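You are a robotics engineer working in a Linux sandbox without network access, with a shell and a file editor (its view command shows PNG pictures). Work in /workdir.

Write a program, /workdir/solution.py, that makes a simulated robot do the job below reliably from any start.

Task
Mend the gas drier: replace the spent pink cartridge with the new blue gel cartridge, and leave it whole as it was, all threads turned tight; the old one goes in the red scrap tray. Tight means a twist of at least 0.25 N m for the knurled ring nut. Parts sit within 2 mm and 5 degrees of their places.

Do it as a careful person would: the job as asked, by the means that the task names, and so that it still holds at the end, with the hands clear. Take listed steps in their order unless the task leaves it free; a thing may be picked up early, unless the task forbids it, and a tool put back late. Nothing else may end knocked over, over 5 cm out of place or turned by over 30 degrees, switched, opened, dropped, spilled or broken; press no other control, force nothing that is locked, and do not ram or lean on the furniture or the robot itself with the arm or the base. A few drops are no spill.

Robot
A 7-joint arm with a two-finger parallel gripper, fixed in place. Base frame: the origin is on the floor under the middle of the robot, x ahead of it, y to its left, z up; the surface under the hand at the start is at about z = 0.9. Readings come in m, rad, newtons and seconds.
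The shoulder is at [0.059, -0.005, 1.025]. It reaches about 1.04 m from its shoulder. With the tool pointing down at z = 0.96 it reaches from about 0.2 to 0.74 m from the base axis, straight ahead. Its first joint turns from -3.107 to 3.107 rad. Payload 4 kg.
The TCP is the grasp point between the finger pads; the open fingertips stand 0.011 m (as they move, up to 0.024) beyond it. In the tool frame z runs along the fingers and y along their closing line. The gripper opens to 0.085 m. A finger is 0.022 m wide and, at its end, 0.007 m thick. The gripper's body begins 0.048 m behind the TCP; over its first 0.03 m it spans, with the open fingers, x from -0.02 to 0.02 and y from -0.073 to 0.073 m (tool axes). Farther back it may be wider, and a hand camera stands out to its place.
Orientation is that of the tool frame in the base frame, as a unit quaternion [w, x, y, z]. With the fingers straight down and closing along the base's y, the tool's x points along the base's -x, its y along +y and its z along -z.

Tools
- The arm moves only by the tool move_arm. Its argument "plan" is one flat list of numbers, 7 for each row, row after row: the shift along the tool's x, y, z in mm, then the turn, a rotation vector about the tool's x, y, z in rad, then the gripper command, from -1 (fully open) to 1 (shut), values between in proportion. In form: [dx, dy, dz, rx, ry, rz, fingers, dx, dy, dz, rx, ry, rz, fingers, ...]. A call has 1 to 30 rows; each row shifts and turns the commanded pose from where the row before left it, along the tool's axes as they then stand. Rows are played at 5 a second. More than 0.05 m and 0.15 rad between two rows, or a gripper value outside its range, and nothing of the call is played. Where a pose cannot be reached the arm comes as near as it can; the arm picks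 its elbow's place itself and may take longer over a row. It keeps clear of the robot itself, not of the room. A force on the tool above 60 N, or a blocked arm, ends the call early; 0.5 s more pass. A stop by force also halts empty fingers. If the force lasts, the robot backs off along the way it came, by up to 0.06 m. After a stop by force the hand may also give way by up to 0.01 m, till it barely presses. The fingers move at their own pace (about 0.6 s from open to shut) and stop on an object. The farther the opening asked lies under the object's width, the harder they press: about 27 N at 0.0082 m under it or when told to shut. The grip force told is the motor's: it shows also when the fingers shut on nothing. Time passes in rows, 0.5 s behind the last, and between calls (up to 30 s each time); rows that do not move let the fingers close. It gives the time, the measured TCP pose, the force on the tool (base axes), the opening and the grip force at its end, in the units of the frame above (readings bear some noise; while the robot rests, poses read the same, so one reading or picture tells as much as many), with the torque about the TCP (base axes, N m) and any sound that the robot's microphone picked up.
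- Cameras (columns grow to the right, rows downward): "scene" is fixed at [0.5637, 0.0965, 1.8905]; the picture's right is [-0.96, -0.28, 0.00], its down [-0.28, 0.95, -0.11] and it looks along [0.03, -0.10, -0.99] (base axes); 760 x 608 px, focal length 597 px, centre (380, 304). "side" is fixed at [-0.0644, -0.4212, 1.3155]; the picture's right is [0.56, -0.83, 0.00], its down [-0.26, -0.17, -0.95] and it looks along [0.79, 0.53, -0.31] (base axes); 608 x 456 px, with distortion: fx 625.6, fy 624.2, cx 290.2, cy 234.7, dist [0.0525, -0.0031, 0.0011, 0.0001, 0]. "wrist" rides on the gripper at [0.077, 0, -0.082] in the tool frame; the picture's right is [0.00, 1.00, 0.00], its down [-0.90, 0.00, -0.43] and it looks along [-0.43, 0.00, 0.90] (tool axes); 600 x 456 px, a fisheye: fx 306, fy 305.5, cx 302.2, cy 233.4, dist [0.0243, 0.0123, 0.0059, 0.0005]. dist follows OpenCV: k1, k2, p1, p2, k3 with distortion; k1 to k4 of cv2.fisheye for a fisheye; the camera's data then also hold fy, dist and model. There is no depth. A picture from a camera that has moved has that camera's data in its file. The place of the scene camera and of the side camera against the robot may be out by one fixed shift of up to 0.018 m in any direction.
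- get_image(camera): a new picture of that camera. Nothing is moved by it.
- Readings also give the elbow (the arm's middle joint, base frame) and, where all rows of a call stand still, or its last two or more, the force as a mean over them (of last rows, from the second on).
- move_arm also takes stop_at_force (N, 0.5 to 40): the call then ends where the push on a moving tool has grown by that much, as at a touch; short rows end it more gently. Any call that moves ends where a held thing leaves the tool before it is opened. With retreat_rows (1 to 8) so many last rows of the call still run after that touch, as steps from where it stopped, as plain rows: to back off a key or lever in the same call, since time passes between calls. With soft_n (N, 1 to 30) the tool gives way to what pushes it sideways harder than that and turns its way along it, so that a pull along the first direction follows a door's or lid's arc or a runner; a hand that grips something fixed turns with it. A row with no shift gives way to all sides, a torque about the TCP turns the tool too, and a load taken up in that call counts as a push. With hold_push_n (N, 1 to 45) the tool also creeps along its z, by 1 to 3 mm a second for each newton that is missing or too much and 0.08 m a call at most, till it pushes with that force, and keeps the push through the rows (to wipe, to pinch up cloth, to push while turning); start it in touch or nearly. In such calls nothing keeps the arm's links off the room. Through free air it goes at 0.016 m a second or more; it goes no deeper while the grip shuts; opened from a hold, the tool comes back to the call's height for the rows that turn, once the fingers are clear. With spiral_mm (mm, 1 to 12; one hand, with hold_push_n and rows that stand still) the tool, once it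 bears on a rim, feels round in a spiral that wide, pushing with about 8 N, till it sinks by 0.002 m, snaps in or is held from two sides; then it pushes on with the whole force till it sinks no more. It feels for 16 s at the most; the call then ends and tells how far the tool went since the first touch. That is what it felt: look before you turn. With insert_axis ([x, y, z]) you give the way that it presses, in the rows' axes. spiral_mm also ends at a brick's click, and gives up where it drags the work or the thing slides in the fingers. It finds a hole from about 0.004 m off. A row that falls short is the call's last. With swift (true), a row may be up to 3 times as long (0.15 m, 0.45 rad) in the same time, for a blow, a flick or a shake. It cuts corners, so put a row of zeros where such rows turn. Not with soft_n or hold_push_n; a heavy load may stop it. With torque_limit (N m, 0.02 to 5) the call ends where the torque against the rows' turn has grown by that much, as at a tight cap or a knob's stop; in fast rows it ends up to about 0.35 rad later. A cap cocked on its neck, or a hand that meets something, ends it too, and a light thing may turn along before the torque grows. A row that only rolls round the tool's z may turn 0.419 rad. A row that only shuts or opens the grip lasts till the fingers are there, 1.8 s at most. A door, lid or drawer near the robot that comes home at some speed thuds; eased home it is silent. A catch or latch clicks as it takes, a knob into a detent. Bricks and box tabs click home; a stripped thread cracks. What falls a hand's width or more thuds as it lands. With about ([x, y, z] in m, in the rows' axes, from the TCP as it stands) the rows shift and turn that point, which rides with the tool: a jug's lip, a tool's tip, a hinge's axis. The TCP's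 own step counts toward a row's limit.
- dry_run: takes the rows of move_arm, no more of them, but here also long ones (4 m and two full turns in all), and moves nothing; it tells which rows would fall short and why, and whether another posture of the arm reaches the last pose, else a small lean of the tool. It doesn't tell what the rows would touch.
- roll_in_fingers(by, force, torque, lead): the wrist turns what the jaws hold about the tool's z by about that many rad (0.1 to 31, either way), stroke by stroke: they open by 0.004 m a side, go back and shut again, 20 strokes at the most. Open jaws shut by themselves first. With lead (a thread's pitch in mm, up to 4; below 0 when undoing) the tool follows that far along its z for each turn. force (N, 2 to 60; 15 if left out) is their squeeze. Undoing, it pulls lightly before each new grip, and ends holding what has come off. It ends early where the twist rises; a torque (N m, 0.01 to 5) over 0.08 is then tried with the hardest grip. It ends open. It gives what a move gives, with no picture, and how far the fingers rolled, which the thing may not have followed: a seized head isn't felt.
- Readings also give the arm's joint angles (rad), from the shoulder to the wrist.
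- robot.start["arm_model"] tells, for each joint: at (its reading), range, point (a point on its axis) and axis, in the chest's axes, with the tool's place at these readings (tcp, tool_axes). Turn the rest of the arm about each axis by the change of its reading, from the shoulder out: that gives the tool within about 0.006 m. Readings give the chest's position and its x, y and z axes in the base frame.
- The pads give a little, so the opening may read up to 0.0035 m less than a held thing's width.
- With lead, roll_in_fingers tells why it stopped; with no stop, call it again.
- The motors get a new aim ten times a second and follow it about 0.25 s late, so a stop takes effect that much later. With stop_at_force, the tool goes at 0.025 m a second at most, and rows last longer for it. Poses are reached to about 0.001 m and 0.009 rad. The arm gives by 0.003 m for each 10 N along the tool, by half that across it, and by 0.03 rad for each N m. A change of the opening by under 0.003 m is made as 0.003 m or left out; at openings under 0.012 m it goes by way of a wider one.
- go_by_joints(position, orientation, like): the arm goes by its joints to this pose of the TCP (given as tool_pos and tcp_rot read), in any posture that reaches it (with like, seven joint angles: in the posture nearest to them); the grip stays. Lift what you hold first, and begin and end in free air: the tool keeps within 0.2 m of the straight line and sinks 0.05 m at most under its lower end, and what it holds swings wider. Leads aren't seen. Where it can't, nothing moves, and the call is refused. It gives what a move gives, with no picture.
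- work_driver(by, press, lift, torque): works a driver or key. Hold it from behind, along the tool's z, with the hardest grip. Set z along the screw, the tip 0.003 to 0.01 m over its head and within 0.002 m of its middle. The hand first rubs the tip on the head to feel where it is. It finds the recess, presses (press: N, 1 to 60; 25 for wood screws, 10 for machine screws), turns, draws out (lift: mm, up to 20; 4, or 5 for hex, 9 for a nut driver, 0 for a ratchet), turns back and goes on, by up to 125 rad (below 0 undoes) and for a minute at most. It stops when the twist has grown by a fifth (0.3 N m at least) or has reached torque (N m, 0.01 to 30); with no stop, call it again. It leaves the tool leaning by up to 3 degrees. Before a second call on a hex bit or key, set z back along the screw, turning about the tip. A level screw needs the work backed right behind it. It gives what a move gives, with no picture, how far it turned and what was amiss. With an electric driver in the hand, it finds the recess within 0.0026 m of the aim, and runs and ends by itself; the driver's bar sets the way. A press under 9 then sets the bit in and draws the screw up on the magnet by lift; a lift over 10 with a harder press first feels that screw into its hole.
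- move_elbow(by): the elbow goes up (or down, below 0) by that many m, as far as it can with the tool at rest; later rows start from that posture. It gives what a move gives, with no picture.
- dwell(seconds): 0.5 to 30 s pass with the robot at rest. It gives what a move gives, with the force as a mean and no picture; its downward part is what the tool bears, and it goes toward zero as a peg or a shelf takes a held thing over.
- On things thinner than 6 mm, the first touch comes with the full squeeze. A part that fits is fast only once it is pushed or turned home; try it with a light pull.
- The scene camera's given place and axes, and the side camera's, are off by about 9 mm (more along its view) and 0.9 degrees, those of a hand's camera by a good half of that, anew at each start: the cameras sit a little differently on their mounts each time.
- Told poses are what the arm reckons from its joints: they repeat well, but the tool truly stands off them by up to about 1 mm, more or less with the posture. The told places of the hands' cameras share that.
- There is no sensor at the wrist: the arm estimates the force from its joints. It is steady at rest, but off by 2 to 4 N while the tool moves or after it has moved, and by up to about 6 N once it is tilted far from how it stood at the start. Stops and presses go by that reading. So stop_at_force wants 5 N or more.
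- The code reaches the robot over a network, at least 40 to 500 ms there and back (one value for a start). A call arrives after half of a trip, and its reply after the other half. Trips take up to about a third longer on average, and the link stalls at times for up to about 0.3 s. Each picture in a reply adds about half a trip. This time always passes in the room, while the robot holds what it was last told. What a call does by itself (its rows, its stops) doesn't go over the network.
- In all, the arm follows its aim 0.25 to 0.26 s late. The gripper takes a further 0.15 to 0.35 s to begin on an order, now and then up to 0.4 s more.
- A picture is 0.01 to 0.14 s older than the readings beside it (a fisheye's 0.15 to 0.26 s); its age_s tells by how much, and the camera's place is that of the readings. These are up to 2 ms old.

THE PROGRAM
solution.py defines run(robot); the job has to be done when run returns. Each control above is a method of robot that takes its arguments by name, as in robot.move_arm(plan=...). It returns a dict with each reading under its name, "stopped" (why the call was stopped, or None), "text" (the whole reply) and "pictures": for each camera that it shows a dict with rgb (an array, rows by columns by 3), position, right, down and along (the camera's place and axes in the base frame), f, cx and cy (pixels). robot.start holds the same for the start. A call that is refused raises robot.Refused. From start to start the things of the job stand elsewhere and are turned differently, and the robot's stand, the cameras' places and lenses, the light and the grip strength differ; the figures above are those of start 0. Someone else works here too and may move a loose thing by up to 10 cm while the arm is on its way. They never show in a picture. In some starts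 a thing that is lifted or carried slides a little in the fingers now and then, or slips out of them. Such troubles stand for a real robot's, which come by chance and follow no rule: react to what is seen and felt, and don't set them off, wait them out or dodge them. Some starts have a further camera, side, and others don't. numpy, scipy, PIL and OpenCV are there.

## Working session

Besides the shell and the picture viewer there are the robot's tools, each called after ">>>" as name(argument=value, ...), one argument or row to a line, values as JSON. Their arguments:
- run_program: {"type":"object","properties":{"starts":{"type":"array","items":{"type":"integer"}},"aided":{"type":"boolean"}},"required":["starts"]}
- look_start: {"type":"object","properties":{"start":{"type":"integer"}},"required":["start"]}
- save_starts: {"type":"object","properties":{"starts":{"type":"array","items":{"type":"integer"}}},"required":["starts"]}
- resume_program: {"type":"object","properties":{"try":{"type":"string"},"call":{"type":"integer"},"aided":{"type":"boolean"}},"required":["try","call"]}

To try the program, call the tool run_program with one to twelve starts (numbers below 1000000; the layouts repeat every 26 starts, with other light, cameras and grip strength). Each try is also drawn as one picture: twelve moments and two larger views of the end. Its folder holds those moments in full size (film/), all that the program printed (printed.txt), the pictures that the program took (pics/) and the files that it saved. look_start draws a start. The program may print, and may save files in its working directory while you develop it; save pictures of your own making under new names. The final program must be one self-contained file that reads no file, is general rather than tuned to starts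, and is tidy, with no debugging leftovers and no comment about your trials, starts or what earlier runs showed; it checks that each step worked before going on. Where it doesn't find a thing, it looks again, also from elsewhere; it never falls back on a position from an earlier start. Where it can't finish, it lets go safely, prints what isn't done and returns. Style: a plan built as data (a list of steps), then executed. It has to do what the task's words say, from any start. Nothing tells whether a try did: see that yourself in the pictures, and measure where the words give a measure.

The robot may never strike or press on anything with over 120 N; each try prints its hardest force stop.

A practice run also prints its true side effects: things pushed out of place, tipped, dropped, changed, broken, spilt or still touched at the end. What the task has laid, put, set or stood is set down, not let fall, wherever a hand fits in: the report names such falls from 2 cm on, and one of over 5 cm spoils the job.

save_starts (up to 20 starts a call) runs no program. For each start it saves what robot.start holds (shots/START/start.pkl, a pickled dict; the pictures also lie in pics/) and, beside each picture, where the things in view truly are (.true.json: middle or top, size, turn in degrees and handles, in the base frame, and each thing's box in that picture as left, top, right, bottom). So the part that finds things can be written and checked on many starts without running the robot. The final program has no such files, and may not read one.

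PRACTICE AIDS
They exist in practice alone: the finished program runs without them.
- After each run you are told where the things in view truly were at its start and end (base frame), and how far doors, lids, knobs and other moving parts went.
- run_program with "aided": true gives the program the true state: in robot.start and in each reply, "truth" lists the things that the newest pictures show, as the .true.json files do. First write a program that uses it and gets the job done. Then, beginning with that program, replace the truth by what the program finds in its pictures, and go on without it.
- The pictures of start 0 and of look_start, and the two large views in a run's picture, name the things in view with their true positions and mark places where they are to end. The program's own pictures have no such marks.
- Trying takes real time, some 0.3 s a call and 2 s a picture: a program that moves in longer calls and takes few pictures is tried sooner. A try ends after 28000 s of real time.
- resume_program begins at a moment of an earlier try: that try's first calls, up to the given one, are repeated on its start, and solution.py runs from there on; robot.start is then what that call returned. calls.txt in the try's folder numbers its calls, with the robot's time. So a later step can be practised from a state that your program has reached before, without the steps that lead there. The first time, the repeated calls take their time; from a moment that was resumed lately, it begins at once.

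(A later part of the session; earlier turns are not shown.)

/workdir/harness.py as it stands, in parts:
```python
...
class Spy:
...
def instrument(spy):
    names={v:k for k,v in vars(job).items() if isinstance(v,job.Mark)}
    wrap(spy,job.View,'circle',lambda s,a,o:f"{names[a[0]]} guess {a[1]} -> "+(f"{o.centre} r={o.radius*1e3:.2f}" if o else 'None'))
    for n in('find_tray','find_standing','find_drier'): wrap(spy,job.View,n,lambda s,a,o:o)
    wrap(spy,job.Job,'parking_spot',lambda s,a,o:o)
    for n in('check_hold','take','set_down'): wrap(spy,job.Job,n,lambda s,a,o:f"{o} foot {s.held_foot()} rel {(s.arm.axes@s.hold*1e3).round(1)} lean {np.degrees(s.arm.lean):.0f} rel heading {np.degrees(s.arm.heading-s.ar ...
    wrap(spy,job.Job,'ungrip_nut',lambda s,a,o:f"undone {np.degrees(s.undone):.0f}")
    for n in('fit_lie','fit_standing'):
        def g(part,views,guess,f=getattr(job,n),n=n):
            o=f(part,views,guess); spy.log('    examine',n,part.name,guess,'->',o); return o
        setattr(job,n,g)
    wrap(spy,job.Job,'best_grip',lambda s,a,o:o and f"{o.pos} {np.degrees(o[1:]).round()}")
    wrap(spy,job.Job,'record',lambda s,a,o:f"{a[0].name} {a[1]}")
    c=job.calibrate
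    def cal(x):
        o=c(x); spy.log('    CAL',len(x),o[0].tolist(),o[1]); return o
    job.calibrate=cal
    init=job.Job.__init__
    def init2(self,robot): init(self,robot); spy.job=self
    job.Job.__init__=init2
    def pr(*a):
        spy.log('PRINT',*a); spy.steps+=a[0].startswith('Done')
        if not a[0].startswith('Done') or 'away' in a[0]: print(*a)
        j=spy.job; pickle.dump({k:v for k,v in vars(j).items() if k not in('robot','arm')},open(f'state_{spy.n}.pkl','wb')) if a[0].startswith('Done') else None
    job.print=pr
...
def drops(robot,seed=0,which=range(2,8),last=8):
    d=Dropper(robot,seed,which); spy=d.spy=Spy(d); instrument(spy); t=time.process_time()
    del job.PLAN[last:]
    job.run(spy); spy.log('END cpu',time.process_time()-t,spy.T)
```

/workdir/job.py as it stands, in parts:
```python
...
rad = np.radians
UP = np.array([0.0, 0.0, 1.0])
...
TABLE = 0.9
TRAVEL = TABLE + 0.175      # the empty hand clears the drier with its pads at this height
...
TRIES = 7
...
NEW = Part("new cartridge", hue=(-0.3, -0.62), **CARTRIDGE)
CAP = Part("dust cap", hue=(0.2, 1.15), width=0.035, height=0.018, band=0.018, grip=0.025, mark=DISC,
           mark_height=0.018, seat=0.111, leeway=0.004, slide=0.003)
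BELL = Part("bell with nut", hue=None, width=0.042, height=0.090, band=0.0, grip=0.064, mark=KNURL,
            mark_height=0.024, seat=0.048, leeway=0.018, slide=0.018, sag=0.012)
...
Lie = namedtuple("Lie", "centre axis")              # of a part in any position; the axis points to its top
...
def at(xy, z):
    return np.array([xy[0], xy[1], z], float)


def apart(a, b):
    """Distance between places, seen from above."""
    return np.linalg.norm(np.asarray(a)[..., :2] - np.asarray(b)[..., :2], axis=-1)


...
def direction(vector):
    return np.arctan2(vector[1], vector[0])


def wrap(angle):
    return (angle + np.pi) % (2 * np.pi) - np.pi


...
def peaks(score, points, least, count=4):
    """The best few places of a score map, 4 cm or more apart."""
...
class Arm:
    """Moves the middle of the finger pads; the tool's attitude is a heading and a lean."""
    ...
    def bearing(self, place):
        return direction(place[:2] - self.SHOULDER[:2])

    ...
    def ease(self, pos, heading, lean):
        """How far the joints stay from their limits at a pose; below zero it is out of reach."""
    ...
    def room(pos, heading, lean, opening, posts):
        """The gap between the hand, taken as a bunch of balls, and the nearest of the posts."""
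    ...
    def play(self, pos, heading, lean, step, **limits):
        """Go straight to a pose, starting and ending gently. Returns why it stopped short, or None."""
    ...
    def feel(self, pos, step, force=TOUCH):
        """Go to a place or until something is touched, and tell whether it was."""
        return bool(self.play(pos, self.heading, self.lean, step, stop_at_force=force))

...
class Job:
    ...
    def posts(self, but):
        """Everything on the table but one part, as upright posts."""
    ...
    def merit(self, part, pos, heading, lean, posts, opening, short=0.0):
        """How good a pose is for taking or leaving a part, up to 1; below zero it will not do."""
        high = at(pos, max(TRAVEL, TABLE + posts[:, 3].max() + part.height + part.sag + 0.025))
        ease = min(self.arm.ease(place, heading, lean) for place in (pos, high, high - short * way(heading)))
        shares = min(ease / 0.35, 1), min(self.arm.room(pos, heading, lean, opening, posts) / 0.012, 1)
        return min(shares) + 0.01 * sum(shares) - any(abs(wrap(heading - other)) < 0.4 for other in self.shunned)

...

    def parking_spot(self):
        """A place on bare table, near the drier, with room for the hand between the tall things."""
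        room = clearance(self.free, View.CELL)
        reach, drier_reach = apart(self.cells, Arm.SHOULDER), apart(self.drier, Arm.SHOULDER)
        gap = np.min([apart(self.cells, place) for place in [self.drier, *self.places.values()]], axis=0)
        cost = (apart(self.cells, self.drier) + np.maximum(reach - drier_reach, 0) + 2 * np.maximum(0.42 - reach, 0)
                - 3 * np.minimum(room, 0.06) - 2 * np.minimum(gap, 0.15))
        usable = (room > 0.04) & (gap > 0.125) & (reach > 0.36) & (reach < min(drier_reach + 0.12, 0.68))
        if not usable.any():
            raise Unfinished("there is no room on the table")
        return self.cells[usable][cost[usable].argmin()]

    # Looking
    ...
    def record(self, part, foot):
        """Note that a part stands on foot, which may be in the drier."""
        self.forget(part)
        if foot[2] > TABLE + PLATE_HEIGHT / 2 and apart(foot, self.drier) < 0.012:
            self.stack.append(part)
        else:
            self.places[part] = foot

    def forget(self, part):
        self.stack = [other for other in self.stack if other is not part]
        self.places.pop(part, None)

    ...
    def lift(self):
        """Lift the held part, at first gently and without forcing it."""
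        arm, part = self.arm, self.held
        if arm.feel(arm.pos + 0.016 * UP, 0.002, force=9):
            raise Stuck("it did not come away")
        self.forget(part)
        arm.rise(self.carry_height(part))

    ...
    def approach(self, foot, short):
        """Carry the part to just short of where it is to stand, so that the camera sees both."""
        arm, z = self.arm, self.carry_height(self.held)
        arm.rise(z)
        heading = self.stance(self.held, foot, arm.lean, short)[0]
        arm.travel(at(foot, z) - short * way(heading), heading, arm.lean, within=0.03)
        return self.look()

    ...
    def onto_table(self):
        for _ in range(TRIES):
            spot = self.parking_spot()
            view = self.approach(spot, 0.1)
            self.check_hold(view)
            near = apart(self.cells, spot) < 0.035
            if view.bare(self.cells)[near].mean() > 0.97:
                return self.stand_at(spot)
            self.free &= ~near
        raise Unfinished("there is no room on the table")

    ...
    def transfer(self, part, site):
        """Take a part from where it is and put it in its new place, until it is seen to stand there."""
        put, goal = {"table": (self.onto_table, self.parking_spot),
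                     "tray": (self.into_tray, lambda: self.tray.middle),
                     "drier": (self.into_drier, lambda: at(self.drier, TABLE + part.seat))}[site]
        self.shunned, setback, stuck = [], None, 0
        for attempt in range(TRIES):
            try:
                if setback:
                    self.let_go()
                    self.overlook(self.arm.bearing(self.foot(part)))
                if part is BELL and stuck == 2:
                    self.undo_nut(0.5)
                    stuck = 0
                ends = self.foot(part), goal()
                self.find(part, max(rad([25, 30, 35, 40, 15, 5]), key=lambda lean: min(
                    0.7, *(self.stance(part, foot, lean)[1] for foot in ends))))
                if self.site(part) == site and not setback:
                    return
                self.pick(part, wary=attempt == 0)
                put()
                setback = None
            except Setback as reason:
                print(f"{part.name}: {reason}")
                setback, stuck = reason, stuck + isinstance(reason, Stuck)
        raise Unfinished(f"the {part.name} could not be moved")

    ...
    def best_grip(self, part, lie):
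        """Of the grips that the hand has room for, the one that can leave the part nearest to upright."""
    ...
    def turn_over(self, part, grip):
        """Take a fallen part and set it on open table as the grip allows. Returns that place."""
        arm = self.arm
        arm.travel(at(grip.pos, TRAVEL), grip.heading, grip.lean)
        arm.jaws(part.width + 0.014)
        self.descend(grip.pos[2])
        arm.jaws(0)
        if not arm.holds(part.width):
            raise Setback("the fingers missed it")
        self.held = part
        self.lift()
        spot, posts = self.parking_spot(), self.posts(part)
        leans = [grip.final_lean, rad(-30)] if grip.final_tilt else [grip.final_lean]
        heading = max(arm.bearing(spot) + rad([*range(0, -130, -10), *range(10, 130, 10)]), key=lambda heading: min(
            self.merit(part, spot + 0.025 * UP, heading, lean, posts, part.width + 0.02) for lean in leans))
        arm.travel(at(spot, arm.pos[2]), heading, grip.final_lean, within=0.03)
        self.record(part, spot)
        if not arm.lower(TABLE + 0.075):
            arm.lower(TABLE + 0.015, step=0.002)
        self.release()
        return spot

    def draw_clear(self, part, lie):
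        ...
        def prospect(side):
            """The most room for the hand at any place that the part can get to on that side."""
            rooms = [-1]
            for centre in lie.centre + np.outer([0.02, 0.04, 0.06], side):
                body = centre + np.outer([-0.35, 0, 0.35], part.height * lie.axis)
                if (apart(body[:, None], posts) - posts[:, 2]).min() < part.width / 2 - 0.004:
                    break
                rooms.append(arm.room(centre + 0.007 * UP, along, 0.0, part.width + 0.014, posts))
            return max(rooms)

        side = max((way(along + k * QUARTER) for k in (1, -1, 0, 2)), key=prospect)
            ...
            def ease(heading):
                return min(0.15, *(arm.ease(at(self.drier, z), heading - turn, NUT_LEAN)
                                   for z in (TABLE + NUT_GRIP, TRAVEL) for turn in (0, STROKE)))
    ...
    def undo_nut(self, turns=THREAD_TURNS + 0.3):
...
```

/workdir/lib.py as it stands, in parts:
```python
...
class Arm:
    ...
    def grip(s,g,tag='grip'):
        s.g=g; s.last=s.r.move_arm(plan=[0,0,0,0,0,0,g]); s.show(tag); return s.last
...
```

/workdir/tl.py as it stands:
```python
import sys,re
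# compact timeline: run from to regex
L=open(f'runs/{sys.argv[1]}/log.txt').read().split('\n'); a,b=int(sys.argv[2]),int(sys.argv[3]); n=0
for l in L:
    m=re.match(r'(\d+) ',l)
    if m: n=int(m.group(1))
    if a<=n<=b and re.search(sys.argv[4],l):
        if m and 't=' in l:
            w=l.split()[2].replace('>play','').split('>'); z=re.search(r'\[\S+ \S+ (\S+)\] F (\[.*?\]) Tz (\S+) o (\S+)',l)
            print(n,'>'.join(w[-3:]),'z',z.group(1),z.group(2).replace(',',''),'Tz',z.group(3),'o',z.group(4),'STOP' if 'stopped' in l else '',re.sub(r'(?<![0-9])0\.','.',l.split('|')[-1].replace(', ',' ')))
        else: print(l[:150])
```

```bash
cd /workdir && python3 tl.py 026_start23 298 345 'turn_hand|lift|PRINT|take>|DROP|lower' | cut -c1-200 | head -30; python3 tl.py 026_start23 95 145 'turn_hand' | cut -c1-200 | head -30;  python3 tl.py 026_start13 95 147 'turn_hand' | cut -c1-200 | head -30
```

```text
303 work_nut>strokes>turn_hand z 0.9636 [3.3 0.4 -0.6] Tz -0.74 o 0.0573   base[.625 -.018 .926]y-109.0t0 bell[.619 -.037 .993]y-110.0t0 nut[.618 -.037 .954]y27.0t0 pink[.618 -.036 .978]y-109.0t0
312 descend>lower>feel z 1.0777 [0.1 -0.9 -0.2] Tz 0.02 o 0.0665   
315 descend>lower>feel z 1.0158 [0.0 -2.0 -0.2] Tz 0.07 o 0.0665   
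316 pick>take>jaws z 1.0161 [-0.1 -2.1 -0.1] Tz 0.1 o 0.0413   bell[.618 -.037 .993]y-109.0t0
317 pick>lift>feel z 1.0317 [0.3 -1.1 -1.3] Tz -0.07 o 0.0413   bell[.619 -.036 1.009]y-109.0t0 nut[.618 -.036 .964]y27.0t0
318 lift>rise>go z 1.1599 [0.6 -1.1 -1.5] Tz -0.09 o 0.0413   bell[.619 -.036 1.137]y-109.0t0 nut[.618 -.036 1.092]y27.0t0
322 set_down>lower>feel z 1.0138 [0.3 0.8 0.0] Tz 0.0 o 0.0413   bell[.484 .031 .991]y159.0t0 nut[.484 .032 .946]y-65.0t0
323 set_down>lower>feel z 0.9866 [-0.8 0.2 -1.6] Tz 0.08 o 0.0413   bell[.485 .03 .963]y159.0t0 nut[.485 .031 .918]y-65.0t0
326 set_down>lower>feel z 0.968 [1.3 -0.1 -0.4] Tz 0.04 o 0.0413 STOP  bell[.484 .03 .945]y159.0t0 nut[.484 .03 .912]y-65.0t0
PRINT Done: take off the bell and the nut
337 descend>lower>feel z 1.068 [1.4 0.0 0.0] Tz -0.12 o 0.0592   
340 descend>lower>feel z 1.0397 [0.7 0.0 -0.6] Tz 0.03 o 0.0592   
341 pick>take>jaws z 1.0399 [0.9 -0.1 -0.5] Tz 0.04 o 0.0348   cap[.618 -.037 1.02]y-109.0t1 pink[.618 -.037 .979]y-109.0t0
342 PIC transfer>pick>take>look 
343 pick>lift>feel z 1.0562 [0.6 0.1 -1.8] Tz 0.04 o 0.0348   cap[.618 -.037 1.036]y-109.0t1 pink[.618 -.037 .978]y-109.0t0
344 lift>rise>go z 1.0795 [1.1 0.0 -1.8] Tz -0.08 o 0.0348   cap[.619 -.038 1.06]y-109.0t1
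DROP dust cap transfer>onto_table>approach>travel>go>play 6 of 10
98 work_nut>strokes>turn_hand z 0.9616 [-1.4 -0.8 -0.8] Tz 0.09 o 0.0585   nut[.621 -.041 .952]y-70.0t0
103 work_nut>strokes>turn_hand z 0.9616 [1.9 -2.3 -1.4] Tz -0.17 o 0.058   nut[.621 -.041 .953]y-20.0t0
108 work_nut>strokes>turn_hand z 0.9619 [1.6 -1.8 -0.9] Tz -0.01 o 0.0573   nut[.62 -.041 .953]y28.0t0
113 work_nut>strokes>turn_hand z 0.9625 [3.3 -0.4 2.1] Tz -0.09 o 0.0575   nut[.62 -.041 .953]y77.0t0
118 work_nut>strokes>turn_hand z 0.9632 [1.3 1.5 2.8] Tz -0.06 o 0.058   nut[.621 -.041 .953]y125.0t0
123 work_nut>strokes>turn_hand z 0.9627 [3.0 -0.7 -0.8] Tz 0.0 o 0.058   nut[.621 -.041 .954]y173.0t0
128 work_nut>strokes>turn_hand z 0.9632 [0.3 -0.1 -1.6] Tz 0.0 o 0.0585   nut[.621 -.041 .954]y-138.0t0
133 work_nut>strokes>turn_hand z 0.9637 [1.0 -1.2 3.0] Tz 0.08 o 0.058   nut[.62 -.041 .954]y-89.0t0
138 work_nut>strokes>turn_hand z 0.9629 [2.6 -0.9 -0.4] Tz -0.01 o 0.0575   nut[.62 -.041 .954]y-41.0t0
143 work_nut>strokes>turn_hand z 0.963 [3.4 -0.7 -0.9] Tz 0.19 o 0.0573   nut[.62 -.041 .954]y7.0t0
98 work_nut>strokes>turn_hand z 0.9617 [-2.6 -0.4 2.8] Tz 0.28 o 0.0572   nut[.581 -.165 .952]y-29.0t0
103 work_nut>strokes>turn_hand z 0.9615 [0.3 2.4 1.5] Tz -0.12 o 0.0576   nut[.581 -.165 .953]y19.0t0
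108 work_nut>strokes>turn_hand z 0.9626 [-0.8 0.7 1.8] Tz 0.07 o 0.058   nut[.581 -.165 .953]y68.0t0
113 work_nut>strokes>turn_hand z 0.963 [1.1 -0.9 3.2] Tz -0.1 o 0.0584   nut[.581 -.165 .953]y117.0t0
118 work_nut>strokes>turn_hand z 0.9631 [1.6 -0.5 0.2] Tz 0.03 o 0.058   nut[.581 -.165 .953]y166.0t0
123 work_nut>strokes>turn_hand z 0.9627 [0.1 0.3 1.1] Tz -0.14 o 0.0576   cap[.581 -.165 1.02]y-91.0t0 nut[.581 -.165 .954]y-145.0t0
128 work_nut>strokes>turn_hand z 0.9633 [0.1 1.7 0.8] Tz 0.06 o 0.0572   nut[.581 -.165 .954]y-97.0t0
133 work_nut>strokes>turn_hand z 0.9633 [2.2 -1.6 0.5] Tz 0.06 o 0.0576   nut[.581 -.165 .954]y-49.0t0
138 work_nut>strokes>turn_hand z 0.9628 [0.2 1.3 1.1] Tz -0.15 o 0.058   nut[.581 -.165 .954]y.0t1
143 work_nut>strokes>turn_hand z 0.9632 [2.4 -1.1 1.5] Tz -0.12 o 0.0584   nut[.581 -.165 .954]y48.0t0
```

```bash
cd /workdir && sed -n 175,180p runs/026_start13/calls.txt | cut -c1-160; echo; sed -n 189,196p runs/026_start23/calls.txt | cut -c1-160; grep -n '^19[0-3] ' runs/026_start23/log.txt | cut -c1-120;  grep -n '^17[6-8] ' runs/026_start13/log.txt | cut -c1-120; ls runs/026_start13 runs/026_start23
```

```text
175 330.6 s move_arm
176 334.4 s move_arm
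177 336.4 s move_arm
178 338.5 s move_arm
179 340.1 s move_arm
180 341.4 s move_arm

189 408.5 s move_arm
190 412.6 s move_arm
191 414.6 s move_arm
192 417.1 s move_arm
193 419.1 s move_arm
194 420.6 s move_arm
195 422.8 s move_arm
196 424.3 s move_arm
300:190 t=412.6 transfer>pick>descend>lower>feel>play 16 [0.6188, -0.0405, 1.0159] F [0.1, 0.0, -0.2] Tz 0.05 o 0.0665 0
301:191 t=414.6 transfer>pick>take>jaws 1 [0.6188, -0.0405, 1.0161] F [-0.1, 0.1, -0.1] Tz 0.06 o 0.042 26.9  J  | bell[
303:192 t=417.1 transfer>pick>lift>feel>play 12 [0.6188, -0.0404, 1.0219] F [0.3, 0.2, -1.7] Tz 0.14 o 0.042 27.1 stoppe
305:193 t=419.1 transfer>let_go>lower>feel>play 30 [0.619, -0.0405, 1.0162] F [-0.2, 0.2, 0.1] Tz 0.23 o 0.042 26.9 stop
243:176 t=334.4 transfer>pick>descend>lower>feel>play 16 [0.5796, -0.1637, 1.0164] F [1.1, -3.1, 1.6] Tz 0.21 o 0.0664 0
244:177 t=336.4 transfer>pick>take>jaws 1 [0.5795, -0.1636, 1.0165] F [1.3, -3.2, 1.3] Tz 0.16 o 0.0412 22.0  J  | 
246:178 t=338.5 transfer>pick>lift>feel>play 12 [0.5792, -0.1638, 1.0225] F [1.4, -2.1, 0.1] Tz 0.09 o 0.0412 21.7 stopp
runs/026_start13:
calls.txt
film
film.png
log.txt
pics
printed.txt
solution.py
state_147.pkl
state_15.pkl

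runs/026_start23:
calls.txt
film
film.png
log.txt
pics
printed.txt
solution.py
state_147.pkl
state_15.pkl
state_332.pkl
state_437.pkl
state_511.pkl
state_625.pkl
state_786.pkl
state_869.pkl
```

```bash
cd /workdir && cat > solution.py <<'EOF'
import sys; sys.path.insert(0,'/workdir')
import harness, job, numpy as np
def run(robot):
    spy=harness.Spy(robot); arm=job.Arm(spy); arm.fingers=1.0
    def show(w,s): print(w,bool(s),arm.reply['tool_pos'][2],arm.reply['wrist_force'],arm.reply['wrist_torque'][2],{k:v for k,v in spy.T.items() if k in('bell','nut','base')})
    z0=arm.pos[2]
    show('pull',arm.feel(job.at(arm.pos,z0+0.016),0.002,force=9))
    show('pull2',arm.feel(job.at(arm.pos,z0+0.016),0.002,force=9))
    for i in range(3):
        if arm.pos[2]>z0+0.014: break
        s=arm.play(arm.pos+0.002*job.UP,arm.heading+0.25,arm.lean,0.002)
        show('turn',s)
        show('pull',arm.feel(job.at(arm.pos,z0+0.016),0.002,force=9))
EOF
```

```text
(no output)
```

>>> resume_program(
  try="026_start23",
  call=191,
  aided=true,
)

```text
start 23: the program ran to its end; ended at 420 s after 2 calls; force stops 0; side effects: gd bell is still touched; picture: runs/027_start23/film.png
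truly, at the start (base frame, m): gas drier base middle [0.63, -0.024, 0.926], turned -119.0 degrees; blue gel cartridge middle [0.585, -0.194, 0.942], turned -82.0 degrees; dust cap middle [0.621, -0.042, 1.02], turned -119.0 degrees; guard bell middle [0.621, -0.042, 0.993], turned -119.0 degrees; knurled ring nut middle [0.621, -0.042, 0.948], turned -119.0 degrees; spent pink cartridge middle [0.621, -0.042, 0.978], turned -119.0 degrees; scrap top [0.693, 0.22, 0.904], turned -108.0 degrees; red scrap tray middle [0.693, 0.22, 0.917], turned -108.0 degrees
truly, at the end (base frame, m): gas drier base middle [0.63, -0.024, 0.926], turned -119.0 degrees; blue gel cartridge middle [0.585, -0.194, 0.942], turned -82.0 degrees; dust cap middle [0.62, -0.041, 1.02], turned -120.0 degrees; guard bell middle [0.62, -0.041, 1.009], turned -119.0 degrees; knurled ring nut middle [0.62, -0.041, 0.964], turned 14.0 degrees; spent pink cartridge middle [0.621, -0.041, 0.978], turned -119.0 degrees; scrap top [0.693, 0.22, 0.904], turned -108.0 degrees; red scrap tray middle [0.693, 0.22, 0.917], turned -108.0 degrees; leaflet middle [0.989, 0.002, 1.033], turned -72.0 degrees
pull False 1.0322 [0.4, -0.7, -2.3] 0.13 {'base': ((0.63, -0.024, 0.926), -119.0, 0), 'bell': ((0.62, -0.041, 1.009), -119.0, 0), 'nut': ((0.62, -0.041, 0.964), 14.0, 0)}
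pull2 False 1.0321 [0.3, -0.8, -2.4] 0.13 {'base': ((0.63, -0.024, 0.926), -119.0, 0), 'bell': ((0.62, -0.041, 1.009), -119.0, 0), 'nut': ((0.62, -0.041, 0.964), 14.0, 0)}
```

>>> resume_program(
  try="026_start23",
  call=252,
  aided=true,
)

```text
start 23: the program ran to its end; ended at 554 s after 2 calls; force stops 0; side effects: gd bell is still touched; picture: runs/028_start23/film.png
truly, at the start (base frame, m): gas drier base middle [0.63, -0.024, 0.926], turned -119.0 degrees; blue gel cartridge middle [0.585, -0.194, 0.942], turned -82.0 degrees; dust cap middle [0.621, -0.042, 1.02], turned -119.0 degrees; guard bell middle [0.621, -0.042, 0.993], turned -119.0 degrees; knurled ring nut middle [0.621, -0.042, 0.948], turned -119.0 degrees; spent pink cartridge middle [0.621, -0.042, 0.978], turned -119.0 degrees; scrap top [0.693, 0.22, 0.904], turned -108.0 degrees; red scrap tray middle [0.693, 0.22, 0.917], turned -108.0 degrees
truly, at the end (base frame, m): gas drier base middle [0.628, -0.021, 0.926], turned -116.0 degrees; blue gel cartridge middle [0.585, -0.194, 0.942], turned -82.0 degrees; dust cap middle [0.619, -0.039, 1.02], turned -116.0 degrees; guard bell middle [0.62, -0.04, 1.009], turned -115.0 degrees; knurled ring nut middle [0.619, -0.039, 0.964], turned 20.0 degrees; spent pink cartridge middle [0.619, -0.039, 0.978], turned -115.0 degrees; scrap top [0.693, 0.22, 0.904], turned -108.0 degrees; red scrap tray middle [0.693, 0.22, 0.917], turned -108.0 degrees; leaflet middle [0.989, 0.002, 1.033], turned -72.0 degrees
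pull True 1.0223 [-0.1, -0.2, -0.6] 0.06 {'base': ((0.628, -0.021, 0.926), -116.0, 0), 'bell': ((0.619, -0.04, 0.999), -115.0, 0), 'nut': ((0.619, -0.039, 0.954), 20.0, 0)}
pull2 False 1.0318 [-0.6, -0.2, -0.7] 0.07 {'base': ((0.628, -0.021, 0.926), -116.0, 0), 'bell': ((0.62, -0.04, 1.009), -115.0, 0), 'nut': ((0.619, -0.039, 0.964), 20.0, 0)}
```

>>> resume_program(
  try="026_start13",
  call=177,
  aided=true,
)

```text
start 13: the program ran to its end; ended at 341 s after 2 calls; force stops 0; side effects: gd bell is still touched; picture: runs/029_start13/film.png
truly, at the start (base frame, m): gas drier base middle [0.581, -0.145, 0.926], turned -92.0 degrees; blue gel cartridge middle [0.563, -0.341, 0.942], turned -126.0 degrees; dust cap middle [0.581, -0.165, 1.02], turned -92.0 degrees; guard bell middle [0.581, -0.165, 0.993], turned -92.0 degrees; knurled ring nut middle [0.581, -0.165, 0.948], turned -92.0 degrees; spent pink cartridge middle [0.581, -0.165, 0.978], turned -92.0 degrees; scrap top [0.546, 0.12, 0.904], turned -83.0 degrees; red scrap tray middle [0.546, 0.12, 0.917], turned -83.0 degrees
truly, at the end (base frame, m): gas drier base middle [0.582, -0.145, 0.926], turned -91.0 degrees; blue gel cartridge middle [0.563, -0.341, 0.942], turned -126.0 degrees; dust cap middle [0.581, -0.165, 1.02], turned -92.0 degrees; guard bell middle [0.581, -0.165, 1.009], turned -101.0 degrees; knurled ring nut middle [0.58, -0.164, 0.964], turned 40.0 degrees; spent pink cartridge middle [0.581, -0.165, 0.978], turned -92.0 degrees; scrap top [0.546, 0.12, 0.904], turned -83.0 degrees; red scrap tray middle [0.546, 0.12, 0.917], turned -83.0 degrees; leaflet middle [1.03, -0.094, 1.033], turned -75.0 degrees
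pull True 1.0225 [1.4, -2.1, 0.1] 0.09 {'base': ((0.582, -0.145, 0.926), -91.0, 0), 'bell': ((0.581, -0.165, 0.999), -101.0, 0), 'nut': ((0.581, -0.165, 0.954), 39.0, 0)}
pull2 False 1.0325 [2.8, -1.7, -2.3] -0.03 {'base': ((0.582, -0.145, 0.926), -91.0, 0), 'bell': ((0.581, -0.165, 1.009), -101.0, 0), 'nut': ((0.58, -0.164, 0.964), 40.0, 0)}
```

```bash
cd /workdir && ls runs/026_start20/*.pkl runs/026_start22/*.pkl && cat > t15.py <<'EOF'
import job, pickle, numpy as np, glob, re, time
from job import *
np.set_printoptions(precision=3,suppress=True,linewidth=200)
class R: start=dict(tool_pos=np.array([.4,0,1.16]),tcp_rot=np.array([0,0,1.,0]),**{'joint angles':[0]*7})
def load(run,upto):
    j=Job(R); fs=sorted(glob.glob(f'runs/{run}/state_*.pkl'),key=lambda f:int(re.findall(r'\d+',f)[-1]))
    f=[f for f in fs if int(re.findall(r'\d+',f)[-1])<=upto][-1]; vars(j).update(pickle.load(open(f,'rb'))); return j
if __name__=='__main__':
    j=load('026_start20',500); j.forget(CAP); print(j.drier,{k.name:v for k,v in j.places.items()},j.tray)
    spot=j.parking_spot(); posts=j.posts(CAP); print(spot)
    for h in range(-130,131,10):
        H=j.arm.bearing(spot)+rad(h); p=spot+.025*UP
        print(h,*[f"lean {l}: m {j.merit(CAP,p,H,rad(l),posts,.055):.2f} e {j.arm.ease(p,H,rad(l)):.2f} eh {j.arm.ease(at(p,TRAVEL),H,rad(l)):.2f} r {j.arm.room(p,H,rad(l),.055,posts):.3f} |" for l in (60,-30)])
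EOF
python3 t15.py
```

```text
runs/026_start20/state_148.pkl
runs/026_start20/state_15.pkl
runs/026_start20/state_219.pkl
runs/026_start20/state_274.pkl
runs/026_start20/state_357.pkl
runs/026_start20/state_463.pkl
runs/026_start22/state_147.pkl
runs/026_start22/state_15.pkl
runs/026_start22/state_195.pkl
runs/026_start22/state_329.pkl
runs/026_start22/state_451.pkl
[ 0.504 -0.172  1.021] {'bell with nut': array([ 0.41 , -0.311,  0.9  ]), 'spent cartridge': array([0.649, 0.112, 0.904])} Layout(middle=array([0.659, 0.117, 0.904]), turn=np.float64(1.6176368987028888))
[0.483 0.001 0.9  ]
-130 lean 60: m -0.64 e 0.06 eh -0.22 r -0.000 | lean -30: m 1.02 e 0.45 eh 0.55 r 0.019 |
-120 lean 60: m -0.26 e 0.18 eh -0.09 r 0.015 | lean -30: m 1.02 e 0.54 eh 0.61 r 0.016 |
-110 lean 60: m 0.11 e 0.30 eh 0.03 r 0.030 | lean -30: m 1.02 e 0.62 eh 0.66 r 0.012 |
-100 lean 60: m 0.48 e 0.42 eh 0.16 r 0.038 | lean -30: m 1.02 e 0.71 eh 0.60 r 0.012 |
-90 lean 60: m 0.84 e 0.49 eh 0.29 r 0.042 | lean -30: m 0.27 e 0.80 eh 0.50 r 0.003 |
-80 lean 60: m 1.02 e 0.47 eh 0.42 r 0.046 | lean -30: m 0.11 e 0.79 eh 0.41 r 0.001 |
-70 lean 60: m 1.02 e 0.43 eh 0.54 r 0.051 | lean -30: m 0.72 e 0.70 eh 0.32 r 0.008 |
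-60 lean 60: m 1.02 e 0.36 eh 0.59 r 0.056 | lean -30: m -0.29 e 0.62 eh 0.23 r -0.004 |
-50 lean 60: m 0.80 e 0.27 eh 0.46 r 0.060 | lean -30: m -0.27 e 0.55 eh 0.16 r -0.003 |
-40 lean 60: m 0.37 e 0.12 eh 0.33 r 0.054 | lean -30: m 0.27 e 0.49 eh 0.09 r 0.009 |
-30 lean 60: m -0.04 e -0.02 eh 0.21 r 0.050 | lean -30: m 0.11 e 0.44 eh 0.03 r 0.012 |
-20 lean 60: m -0.41 e -0.14 eh 0.12 r 0.046 | lean -30: m -0.02 e 0.40 eh -0.01 r 0.017 |
-10 lean 60: m -0.68 e -0.24 eh 0.06 r 0.043 | lean -30: m -0.09 e 0.37 eh -0.04 r 0.020 |
0 lean 60: m -0.80 e -0.28 eh -0.09 r 0.040 | lean -30: m -0.12 e 0.37 eh -0.04 r 0.008 |
10 lean 60: m -0.68 e -0.24 eh 0.06 r 0.039 | lean -30: m -0.10 e 0.37 eh -0.04 r 0.008 |
20 lean 60: m -0.41 e -0.14 eh 0.12 r 0.037 | lean -30: m -0.02 e 0.40 eh -0.01 r 0.008 |
30 lean 60: m -0.04 e -0.02 eh 0.21 r 0.024 | lean -30: m 0.10 e 0.44 eh 0.03 r 0.008 |
40 lean 60: m 0.37 e 0.12 eh 0.33 r 0.013 | lean -30: m 0.27 e 0.49 eh 0.09 r 0.008 |
50 lean 60: m 0.68 e 0.27 eh 0.46 r 0.008 | lean -30: m 0.46 e 0.55 eh 0.16 r 0.010 |
60 lean 60: m 0.68 e 0.36 eh 0.59 r 0.008 | lean -30: m 0.68 e 0.62 eh 0.23 r 0.026 |
70 lean 60: m 0.09 e 0.43 eh 0.54 r 0.001 | lean -30: m 0.92 e 0.70 eh 0.32 r 0.040 |
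80 lean 60: m -0.67 e 0.47 eh 0.42 r -0.008 | lean -30: m 1.02 e 0.79 eh 0.41 r 0.042 |
90 lean 60: m -3.15 e 0.49 eh 0.29 r -0.037 | lean -30: m 1.02 e 0.80 eh 0.50 r 0.045 |
100 lean 60: m -3.15 e 0.42 eh 0.16 r -0.037 | lean -30: m 1.02 e 0.71 eh 0.60 r 0.049 |
110 lean 60: m -1.50 e 0.30 eh 0.03 r -0.018 | lean -30: m 1.02 e 0.62 eh 0.66 r 0.054 |
120 lean 60: m -0.27 e 0.18 eh -0.09 r 0.001 | lean -30: m 1.02 e 0.54 eh 0.61 r 0.059 |
130 lean 60: m -0.64 e 0.06 eh -0.22 r 0.001 | lean -30: m 1.02 e 0.45 eh 0.55 r 0.063 |
```

```bash
cd /workdir && cp job.py job_v3b.py && python3 - <<'EOF'
s=open('job.py').read()
def rep(a,b,n=1):
    global s
    assert s.count(a)==n,(a,s.count(a)); s=s.replace(a,b)
rep('''    def parking_spot(self):
        """A place on bare table, near the drier, with room for the hand between the tall things."""
''','''    def parking_spots(self):
        """Places on bare table, near the drier, with room for the hand between the tall things; the best first."""
''')
rep('''        return self.cells[usable][cost[usable].argmin()]
''','''        return list(peaks(np.where(usable, -cost, -np.inf), self.cells, -9, 10))
''')
rep('''            spot = self.parking_spot()
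            view = self.approach(spot, 0.1)''','''            spot = self.parking_spots()[0]
            view = self.approach(spot, 0.1)''')
rep('''                spot = self.parking_spot()
                arm.rise''','''                spot = self.parking_spots()[0]
                arm.rise''')
rep('''{"table": (self.onto_table, self.parking_spot),''','''{"table": (self.onto_table, lambda: self.parking_spots()[0]),''')
rep('''        spot, posts = self.parking_spot(), self.posts(part)
        leans = [grip.final_lean, rad(-30)] if grip.final_tilt else [grip.final_lean]
        heading = max(arm.bearing(spot) + rad([*range(0, -130, -10), *range(10, 130, 10)]), key=lambda heading: min(
            self.merit(part, spot + 0.025 * UP, heading, lean, posts, part.width + 0.02) for lean in leans))
''','''        posts = self.posts(part) + [0, 0, 0.02, 0]      # widened, as the part may land a little off
        leans = [grip.final_lean, rad(-30)] if grip.final_tilt else [grip.final_lean]
        choices = [(spot, arm.bearing(spot) + rad(aside)) for spot in self.parking_spots()
                   for aside in [*range(0, -130, -10), *range(10, 130, 10)]]
        spot, heading = max(choices, key=lambda choice: min(0.8, *(
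            self.merit(part, choice[0] + 0.025 * UP, choice[1], lean, posts, part.width + 0.02) for lean in leans)))
''')
rep('''        """Lift the held part, at first gently and without forcing it."""
        arm, part = self.arm, self.held
        if arm.feel(arm.pos + 0.016 * UP, 0.002, force=9):
''','''        """Lift the held part, at first with a few light pulls that do not force it."""
        arm, part, z = self.arm, self.held, self.arm.pos[2] + 0.016
        if all(arm.feel(at(arm.pos, z), 0.002, force=9) for _ in range(3)):
''')
rep('''        self.shunned, setback, stuck = [], None, 0
''','''        self.shunned, setback = [], None
''')
rep('''                if part is BELL and stuck == 2:
                    self.undo_nut(0.5)
                    stuck = 0
''','''                if part is BELL and isinstance(setback, Stuck):
                    self.undo_nut(0.5)
''')
rep('''                setback, stuck = reason, stuck + isinstance(reason, Stuck)
''','''                setback = reason
''')
rep('''            """The most room for the hand at any place that the part can get to on that side."""
            rooms = [-1]
''','''            """The best grip from above at any place that the part can get to on that side."""
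            merits = [-99]
''')
rep('''                rooms.append(arm.room(centre + 0.007 * UP, along, 0.0, part.width + 0.014, posts))
            return max(rooms)
''','''                merits += [self.merit(part, centre + 0.007 * UP, bearing + wrap(heading - bearing), 0.0, posts,
                                      part.width + 0.014) for heading in (along, along + np.pi)]
            return max(merits)
''')
rep('''        for _ in range(TRIES):
            self.record(part, at(guess, TABLE))''','''        for _ in range(2 * TRIES):
            self.record(part, at(guess, TABLE))''')
open('job.py','w').write(s)
h=open('harness.py').read().replace("wrap(spy,job.Job,'parking_spot',lambda s,a,o:o)","wrap(spy,job.Job,'parking_spots',lambda s,a,o:o[0])")
open('harness.py','w').write(h)
EOF
grep -n "parking_spot" job.py
cat > t16.py <<'EOF'
from t15 import *
j=load('026_start20',500); j.forget(CAP); part=CAP; arm=j.arm
t=time.time()
posts=j.posts(part)+[0,0,.02,0]; leans=[rad(60),rad(-30)]
choices=[(spot, arm.bearing(spot) + rad(aside)) for spot in j.parking_spots() for aside in [*range(0, -130, -10), *range(10, 130, 10)]]
key=lambda choice: min(0.8,*(j.merit(part, choice[0] + 0.025 * UP, choice[1], lean, posts, part.width + 0.02) for lean in leans))
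c=max(choices,key=key); print(c[0],np.degrees(c[1]-arm.bearing(c[0])),key(c),time.time()-t); print(np.array(j.parking_spots()))
j=load('026_start22',500); j.forget(NEW)
for r in np.arange(.76,.55,-.02):
    lie=Lie(np.array([r,.158*r/.76,.915]),np.array([-.242,.97,0]))
    g=j.best_grip(NEW,lie); b=arm.bearing(lie.centre)
    print(round(r,2),round(apart(lie.centre,arm.SHOULDER),3),g and np.degrees(g[1:]).round(),[round(j.merit(NEW,lie.centre+.007*UP,b+wrap(direction(lie.axis)+k-b),0,j.posts(NEW),.044),2) for k in (0,np.pi)])
print(j.drier,j.tray)
EOF
python3 t16.py
```

```text
606:    def parking_spots(self):
869:            spot = self.parking_spots()[0]
916:                spot = self.parking_spots()[0]
926:        put, goal = {"table": (self.onto_table, lambda: self.parking_spots()[0]),
1011:        choices = [(spot, arm.bearing(spot) + rad(aside)) for spot in self.parking_spots()
[0.475 0.057 0.9  ] -70.0 0.8 0.3260815143585205
[[ 0.483  0.001  0.9  ]
 [ 0.507  0.033  0.9  ]
 [ 0.449 -0.023  0.9  ]
 [ 0.475  0.057  0.9  ]
 [ 0.539  0.007  0.9  ]
 [ 0.499  0.089  0.9  ]
 [ 0.449  0.023  0.9  ]
 [ 0.417 -0.049  0.9  ]
 [ 0.559 -0.323  0.9  ]
 [ 0.465  0.111  0.9  ]]
0.76 0.718 None [np.float64(-4.02), np.float64(-4.02)]
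0.74 0.697 None [np.float64(-3.97), np.float64(-3.97)]
0.72 0.677 None [np.float64(-3.91), np.float64(-3.91)]
0.7 0.656 None [np.float64(-3.86), np.float64(-3.86)]
0.68 0.636 None [np.float64(-3.82), np.float64(-3.82)]
0.66 0.615 None [np.float64(-0.54), np.float64(-0.54)]
0.64 0.595 [104.   0.   0.  90.] [np.float64(-0.29), np.float64(-0.29)]
0.62 0.575 None [np.float64(-0.06), np.float64(-0.06)]
0.6 0.554 [-76.   0.   0.  90.] [np.float64(-0.44), np.float64(-0.44)]
0.58 0.534 None [np.float64(0.01), np.float64(0.01)]
0.56 0.513 [104.   0.   0.  90.] [np.float64(-0.38), np.float64(-0.38)]
[ 0.587 -0.076  0.95 ] Layout(middle=array([0.601, 0.197, 0.904]), turn=np.float64(1.0062270149336279))
```

```bash
cd /workdir && cat > solution.py <<'EOF'
import sys; sys.path.insert(0,'/workdir')
import harness
def run(robot): harness.drops(robot,1,range(2,8),8)
EOF
python3 -c "import job,harness"
```

```text
(no output)
```

>>> run_program(
  starts=[13,20,22,10,14,25],
  aided=true,
)

```text
start 13: the program ran to its end; ended at 1410 s after 699 calls; force stops 0; side effects: none; picture: runs/030_start13/film.png
truly, at the start (base frame, m): gas drier base middle [0.581, -0.145, 0.926], turned -92.0 degrees; blue gel cartridge middle [0.563, -0.341, 0.942], turned -126.0 degrees; dust cap middle [0.581, -0.165, 1.02], turned -92.0 degrees; guard bell middle [0.581, -0.165, 0.993], turned -92.0 degrees; knurled ring nut middle [0.581, -0.165, 0.948], turned -92.0 degrees; spent pink cartridge middle [0.581, -0.165, 0.978], turned -92.0 degrees; scrap top [0.546, 0.12, 0.904], turned -83.0 degrees; red scrap tray middle [0.546, 0.12, 0.917], turned -83.0 degrees
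truly, at the end (base frame, m): gas drier base middle [0.582, -0.145, 0.926], turned -91.0 degrees; blue gel cartridge middle [0.581, -0.164, 0.978], turned 83.0 degrees; dust cap middle [0.581, -0.165, 1.02], turned 144.0 degrees; guard bell middle [0.581, -0.165, 0.993], turned -132.0 degrees; knurled ring nut middle [0.581, -0.165, 0.954], turned -1.0 degrees; spent pink cartridge middle [0.546, 0.12, 0.946], turned -100.0 degrees; scrap top [0.546, 0.12, 0.904], turned -83.0 degrees; red scrap tray middle [0.546, 0.12, 0.917], turned -83.0 degrees
bell with nut: it slipped out of the fingers
dust cap: it slipped out of the fingers
dust cap: the arm was stopped (stopped in row 9: the held thing left the tool; the commanded pose is now the measured one)
spent cartridge: it slipped out of the fingers
new cartridge: it slipped out of the fingers
dust cap: it slipped out of the fingers
bell with nut: it slipped out of the fingers
bell with nut: the hand met something on the way down

start 20: the program ran to its end; ended at 1286 s after 703 calls; force stops 0; side effects: none; picture: runs/030_start20/film.png
truly, at the start (base frame, m): gas drier base middle [0.518, -0.158, 0.926], turned -136.0 degrees; blue gel cartridge middle [0.659, -0.338, 0.942], turned -13.0 degrees; dust cap middle [0.504, -0.172, 1.02], turned -136.0 degrees; guard bell middle [0.503, -0.172, 0.993], turned -136.0 degrees; knurled ring nut middle [0.503, -0.172, 0.948], turned -136.0 degrees; spent pink cartridge middle [0.503, -0.172, 0.978], turned -136.0 degrees; scrap top [0.649, 0.114, 0.904], turned -97.0 degrees
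truly, at the end (base frame, m): gas drier base middle [0.518, -0.158, 0.926], turned -136.0 degrees; blue gel cartridge middle [0.504, -0.172, 0.978], turned -51.0 degrees; dust cap middle [0.503, -0.173, 1.02], turned -21.0 degrees; guard bell middle [0.359, -0.312, 0.925], turned -52.0 degrees; knurled ring nut middle [0.386, -0.289, 0.929], turned 130.0 degrees; spent pink cartridge middle [0.649, 0.112, 0.946], turned -157.0 degrees; scrap top [0.649, 0.114, 0.904], turned -97.0 degrees
bell with nut: it slipped out of the fingers
dust cap: it slipped out of the fingers
spent cartridge: it slipped out of the fingers
new cartridge: it slipped out of the fingers
new cartridge: it has shifted in the fingers
dust cap: it slipped out of the fingers
bell with nut: it slipped out of the fingers
looking for the bell with nut: the arm cannot get there (it found no way there; nothing moved)
Stopped: the bell with nut was not found. Not done: put the bell and the nut back

start 22: the program ran to its end; ended at 1527 s after 964 calls; force stops 0; side effects: none; picture: runs/030_start22/film.png
truly, at the start (base frame, m): gas drier base middle [0.588, -0.056, 0.926], turned -92.0 degrees; blue gel cartridge middle [0.732, 0.077, 0.942], turned -40.0 degrees; dust cap middle [0.587, -0.076, 1.02], turned -92.0 degrees; guard bell middle [0.587, -0.076, 0.993], turned -92.0 degrees; knurled ring nut middle [0.587, -0.076, 0.948], turned -92.0 degrees; spent pink cartridge middle [0.587, -0.076, 0.978], turned -92.0 degrees; scrap top [0.601, 0.198, 0.904], turned -123.0 degrees; red scrap tray middle [0.601, 0.198, 0.917], turned -123.0 degrees
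truly, at the end (base frame, m): gas drier base middle [0.588, -0.063, 0.926], turned -93.0 degrees; blue gel cartridge middle [0.587, -0.082, 0.978], turned 55.0 degrees; dust cap middle [0.587, -0.083, 1.02], turned -86.0 degrees; guard bell middle [0.485, -0.168, 0.926], turned -107.0 degrees; knurled ring nut middle [0.464, -0.163, 0.929], turned 75.0 degrees; spent pink cartridge middle [0.605, 0.192, 0.946], turned 137.0 degrees; scrap top [0.605, 0.191, 0.904], turned -120.0 degrees
bell with nut: it slipped out of the fingers
dust cap: it slipped out of the fingers
spent cartridge: it slipped out of the fingers
new cartridge: it slipped out of the fingers
dust cap: it slipped out of the fingers
bell with nut: it slipped out of the fingers
bell with nut: the arm fell short of its aim
Stopped: the bell with nut was not found. Not done: put the bell and the nut back

start 10: the program ran to its end; ended at 550 s after 292 calls; force stops 0; side effects: none; picture: runs/030_start10/film.png
truly, at the start (base frame, m): gas drier base middle [0.534, -0.191, 0.926], turned -43.0 degrees; blue gel cartridge middle [0.652, -0.346, 0.942], turned 88.0 degrees; dust cap middle [0.548, -0.204, 1.02], turned -43.0 degrees; guard bell middle [0.548, -0.204, 0.993], turned -43.0 degrees; knurled ring nut middle [0.548, -0.204, 0.948], turned -43.0 degrees; spent pink cartridge middle [0.548, -0.204, 0.978], turned -43.0 degrees; scrap top [0.624, 0.082, 0.904], turned -103.0 degrees; red scrap tray middle [0.624, 0.082, 0.917], turned -103.0 degrees
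truly, at the end (base frame, m): gas drier base middle [0.534, -0.19, 0.926], turned -43.0 degrees; blue gel cartridge middle [0.652, -0.346, 0.942], turned 88.0 degrees; dust cap middle [0.5, -0.279, 0.909], turned -79.0 degrees; guard bell middle [0.42, -0.334, 0.926], turned 75.0 degrees; knurled ring nut middle [0.445, -0.338, 0.929], turned -95.0 degrees; spent pink cartridge middle [0.549, -0.204, 0.978], turned -42.0 degrees; scrap top [0.624, 0.082, 0.904], turned -103.0 degrees; red scrap tray middle [0.624, 0.082, 0.917], turned -103.0 degrees; leaflet middle [0.865, -0.121, 1.033], turned -84.0 degrees
bell with nut: it slipped out of the fingers
Stopped: the bell with nut was not found. Not done: take off the bell and the nut; take off the dust cap; put the spent cartridge in the scrap tray; put the new cartridge in the drier; put the dust cap back; put the bell and the nut back

start 14: the program ran to its end; ended at 1024 s after 503 calls; force stops 0; side effects: none; picture: runs/030_start14/film.png
truly, at the start (base frame, m): gas drier base middle [0.611, -0.123, 0.926], turned -19.0 degrees; blue gel cartridge middle [0.71, -0.337, 0.942], turned 22.0 degrees; dust cap middle [0.63, -0.13, 1.02], turned -19.0 degrees; guard bell middle [0.63, -0.13, 0.993], turned -19.0 degrees; knurled ring nut middle [0.63, -0.13, 0.948], turned -19.0 degrees; spent pink cartridge middle [0.63, -0.13, 0.978], turned -19.0 degrees; scrap top [0.658, 0.142, 0.904], turned -58.0 degrees; red scrap tray middle [0.658, 0.142, 0.917], turned -58.0 degrees
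truly, at the end (base frame, m): gas drier base middle [0.612, -0.123, 0.926], turned -18.0 degrees; blue gel cartridge middle [0.096, -0.172, 0.061], turned -103.0 degrees; dust cap middle [0.544, 0.048, 0.909], turned -91.0 degrees; guard bell middle [0.569, -0.263, 0.945], turned 22.0 degrees; knurled ring nut middle [0.569, -0.264, 0.912], turned 133.0 degrees; spent pink cartridge middle [0.656, 0.143, 0.946], turned 81.0 degrees; scrap top [0.658, 0.142, 0.904], turned -58.0 degrees
bell with nut: it slipped out of the fingers
dust cap: it slipped out of the fingers
spent cartridge: it slipped out of the fingers
new cartridge: it slipped out of the fingers
Stopped: the new cartridge was not found. Not done: put the new cartridge in the drier; put the dust cap back; put the bell and the nut back

start 25: the program ran to its end; ended at 694 s after 352 calls; force stops 0; side effects: none; picture: runs/030_start25/film.png
truly, at the start (base frame, m): gas drier base middle [0.558, -0.099, 0.926], turned -16.0 degrees; blue gel cartridge middle [0.631, -0.309, 0.942], turned 53.0 degrees; dust cap middle [0.577, -0.104, 1.02], turned -16.0 degrees; guard bell middle [0.577, -0.104, 0.993], turned -16.0 degrees; knurled ring nut middle [0.577, -0.104, 0.948], turned -16.0 degrees; spent pink cartridge middle [0.577, -0.104, 0.978], turned -16.0 degrees; scrap top [0.685, 0.206, 0.904], turned -98.0 degrees
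truly, at the end (base frame, m): gas drier base middle [0.558, -0.098, 0.926], turned -16.0 degrees; blue gel cartridge middle [0.631, -0.309, 0.942], turned 53.0 degrees; dust cap middle [0.577, -0.104, 1.02], turned -16.0 degrees; guard bell middle [0.557, 0.045, 0.926], turned -28.0 degrees; knurled ring nut middle [0.545, 0.017, 0.929], turned 158.0 degrees; spent pink cartridge middle [0.577, -0.104, 0.978], turned -16.0 degrees; scrap top [0.685, 0.206, 0.904], turned -98.0 degrees
bell with nut: it slipped out of the fingers
looking for the bell with nut: the arm cannot get there (it found no way there; nothing moved)
Stopped: the bell with nut was not found. Not done: take off the bell and the nut; take off the dust cap; put the spent cartridge in the scrap tray; put the new cartridge in the drier; put the dust cap back; put the bell and the nut back
```

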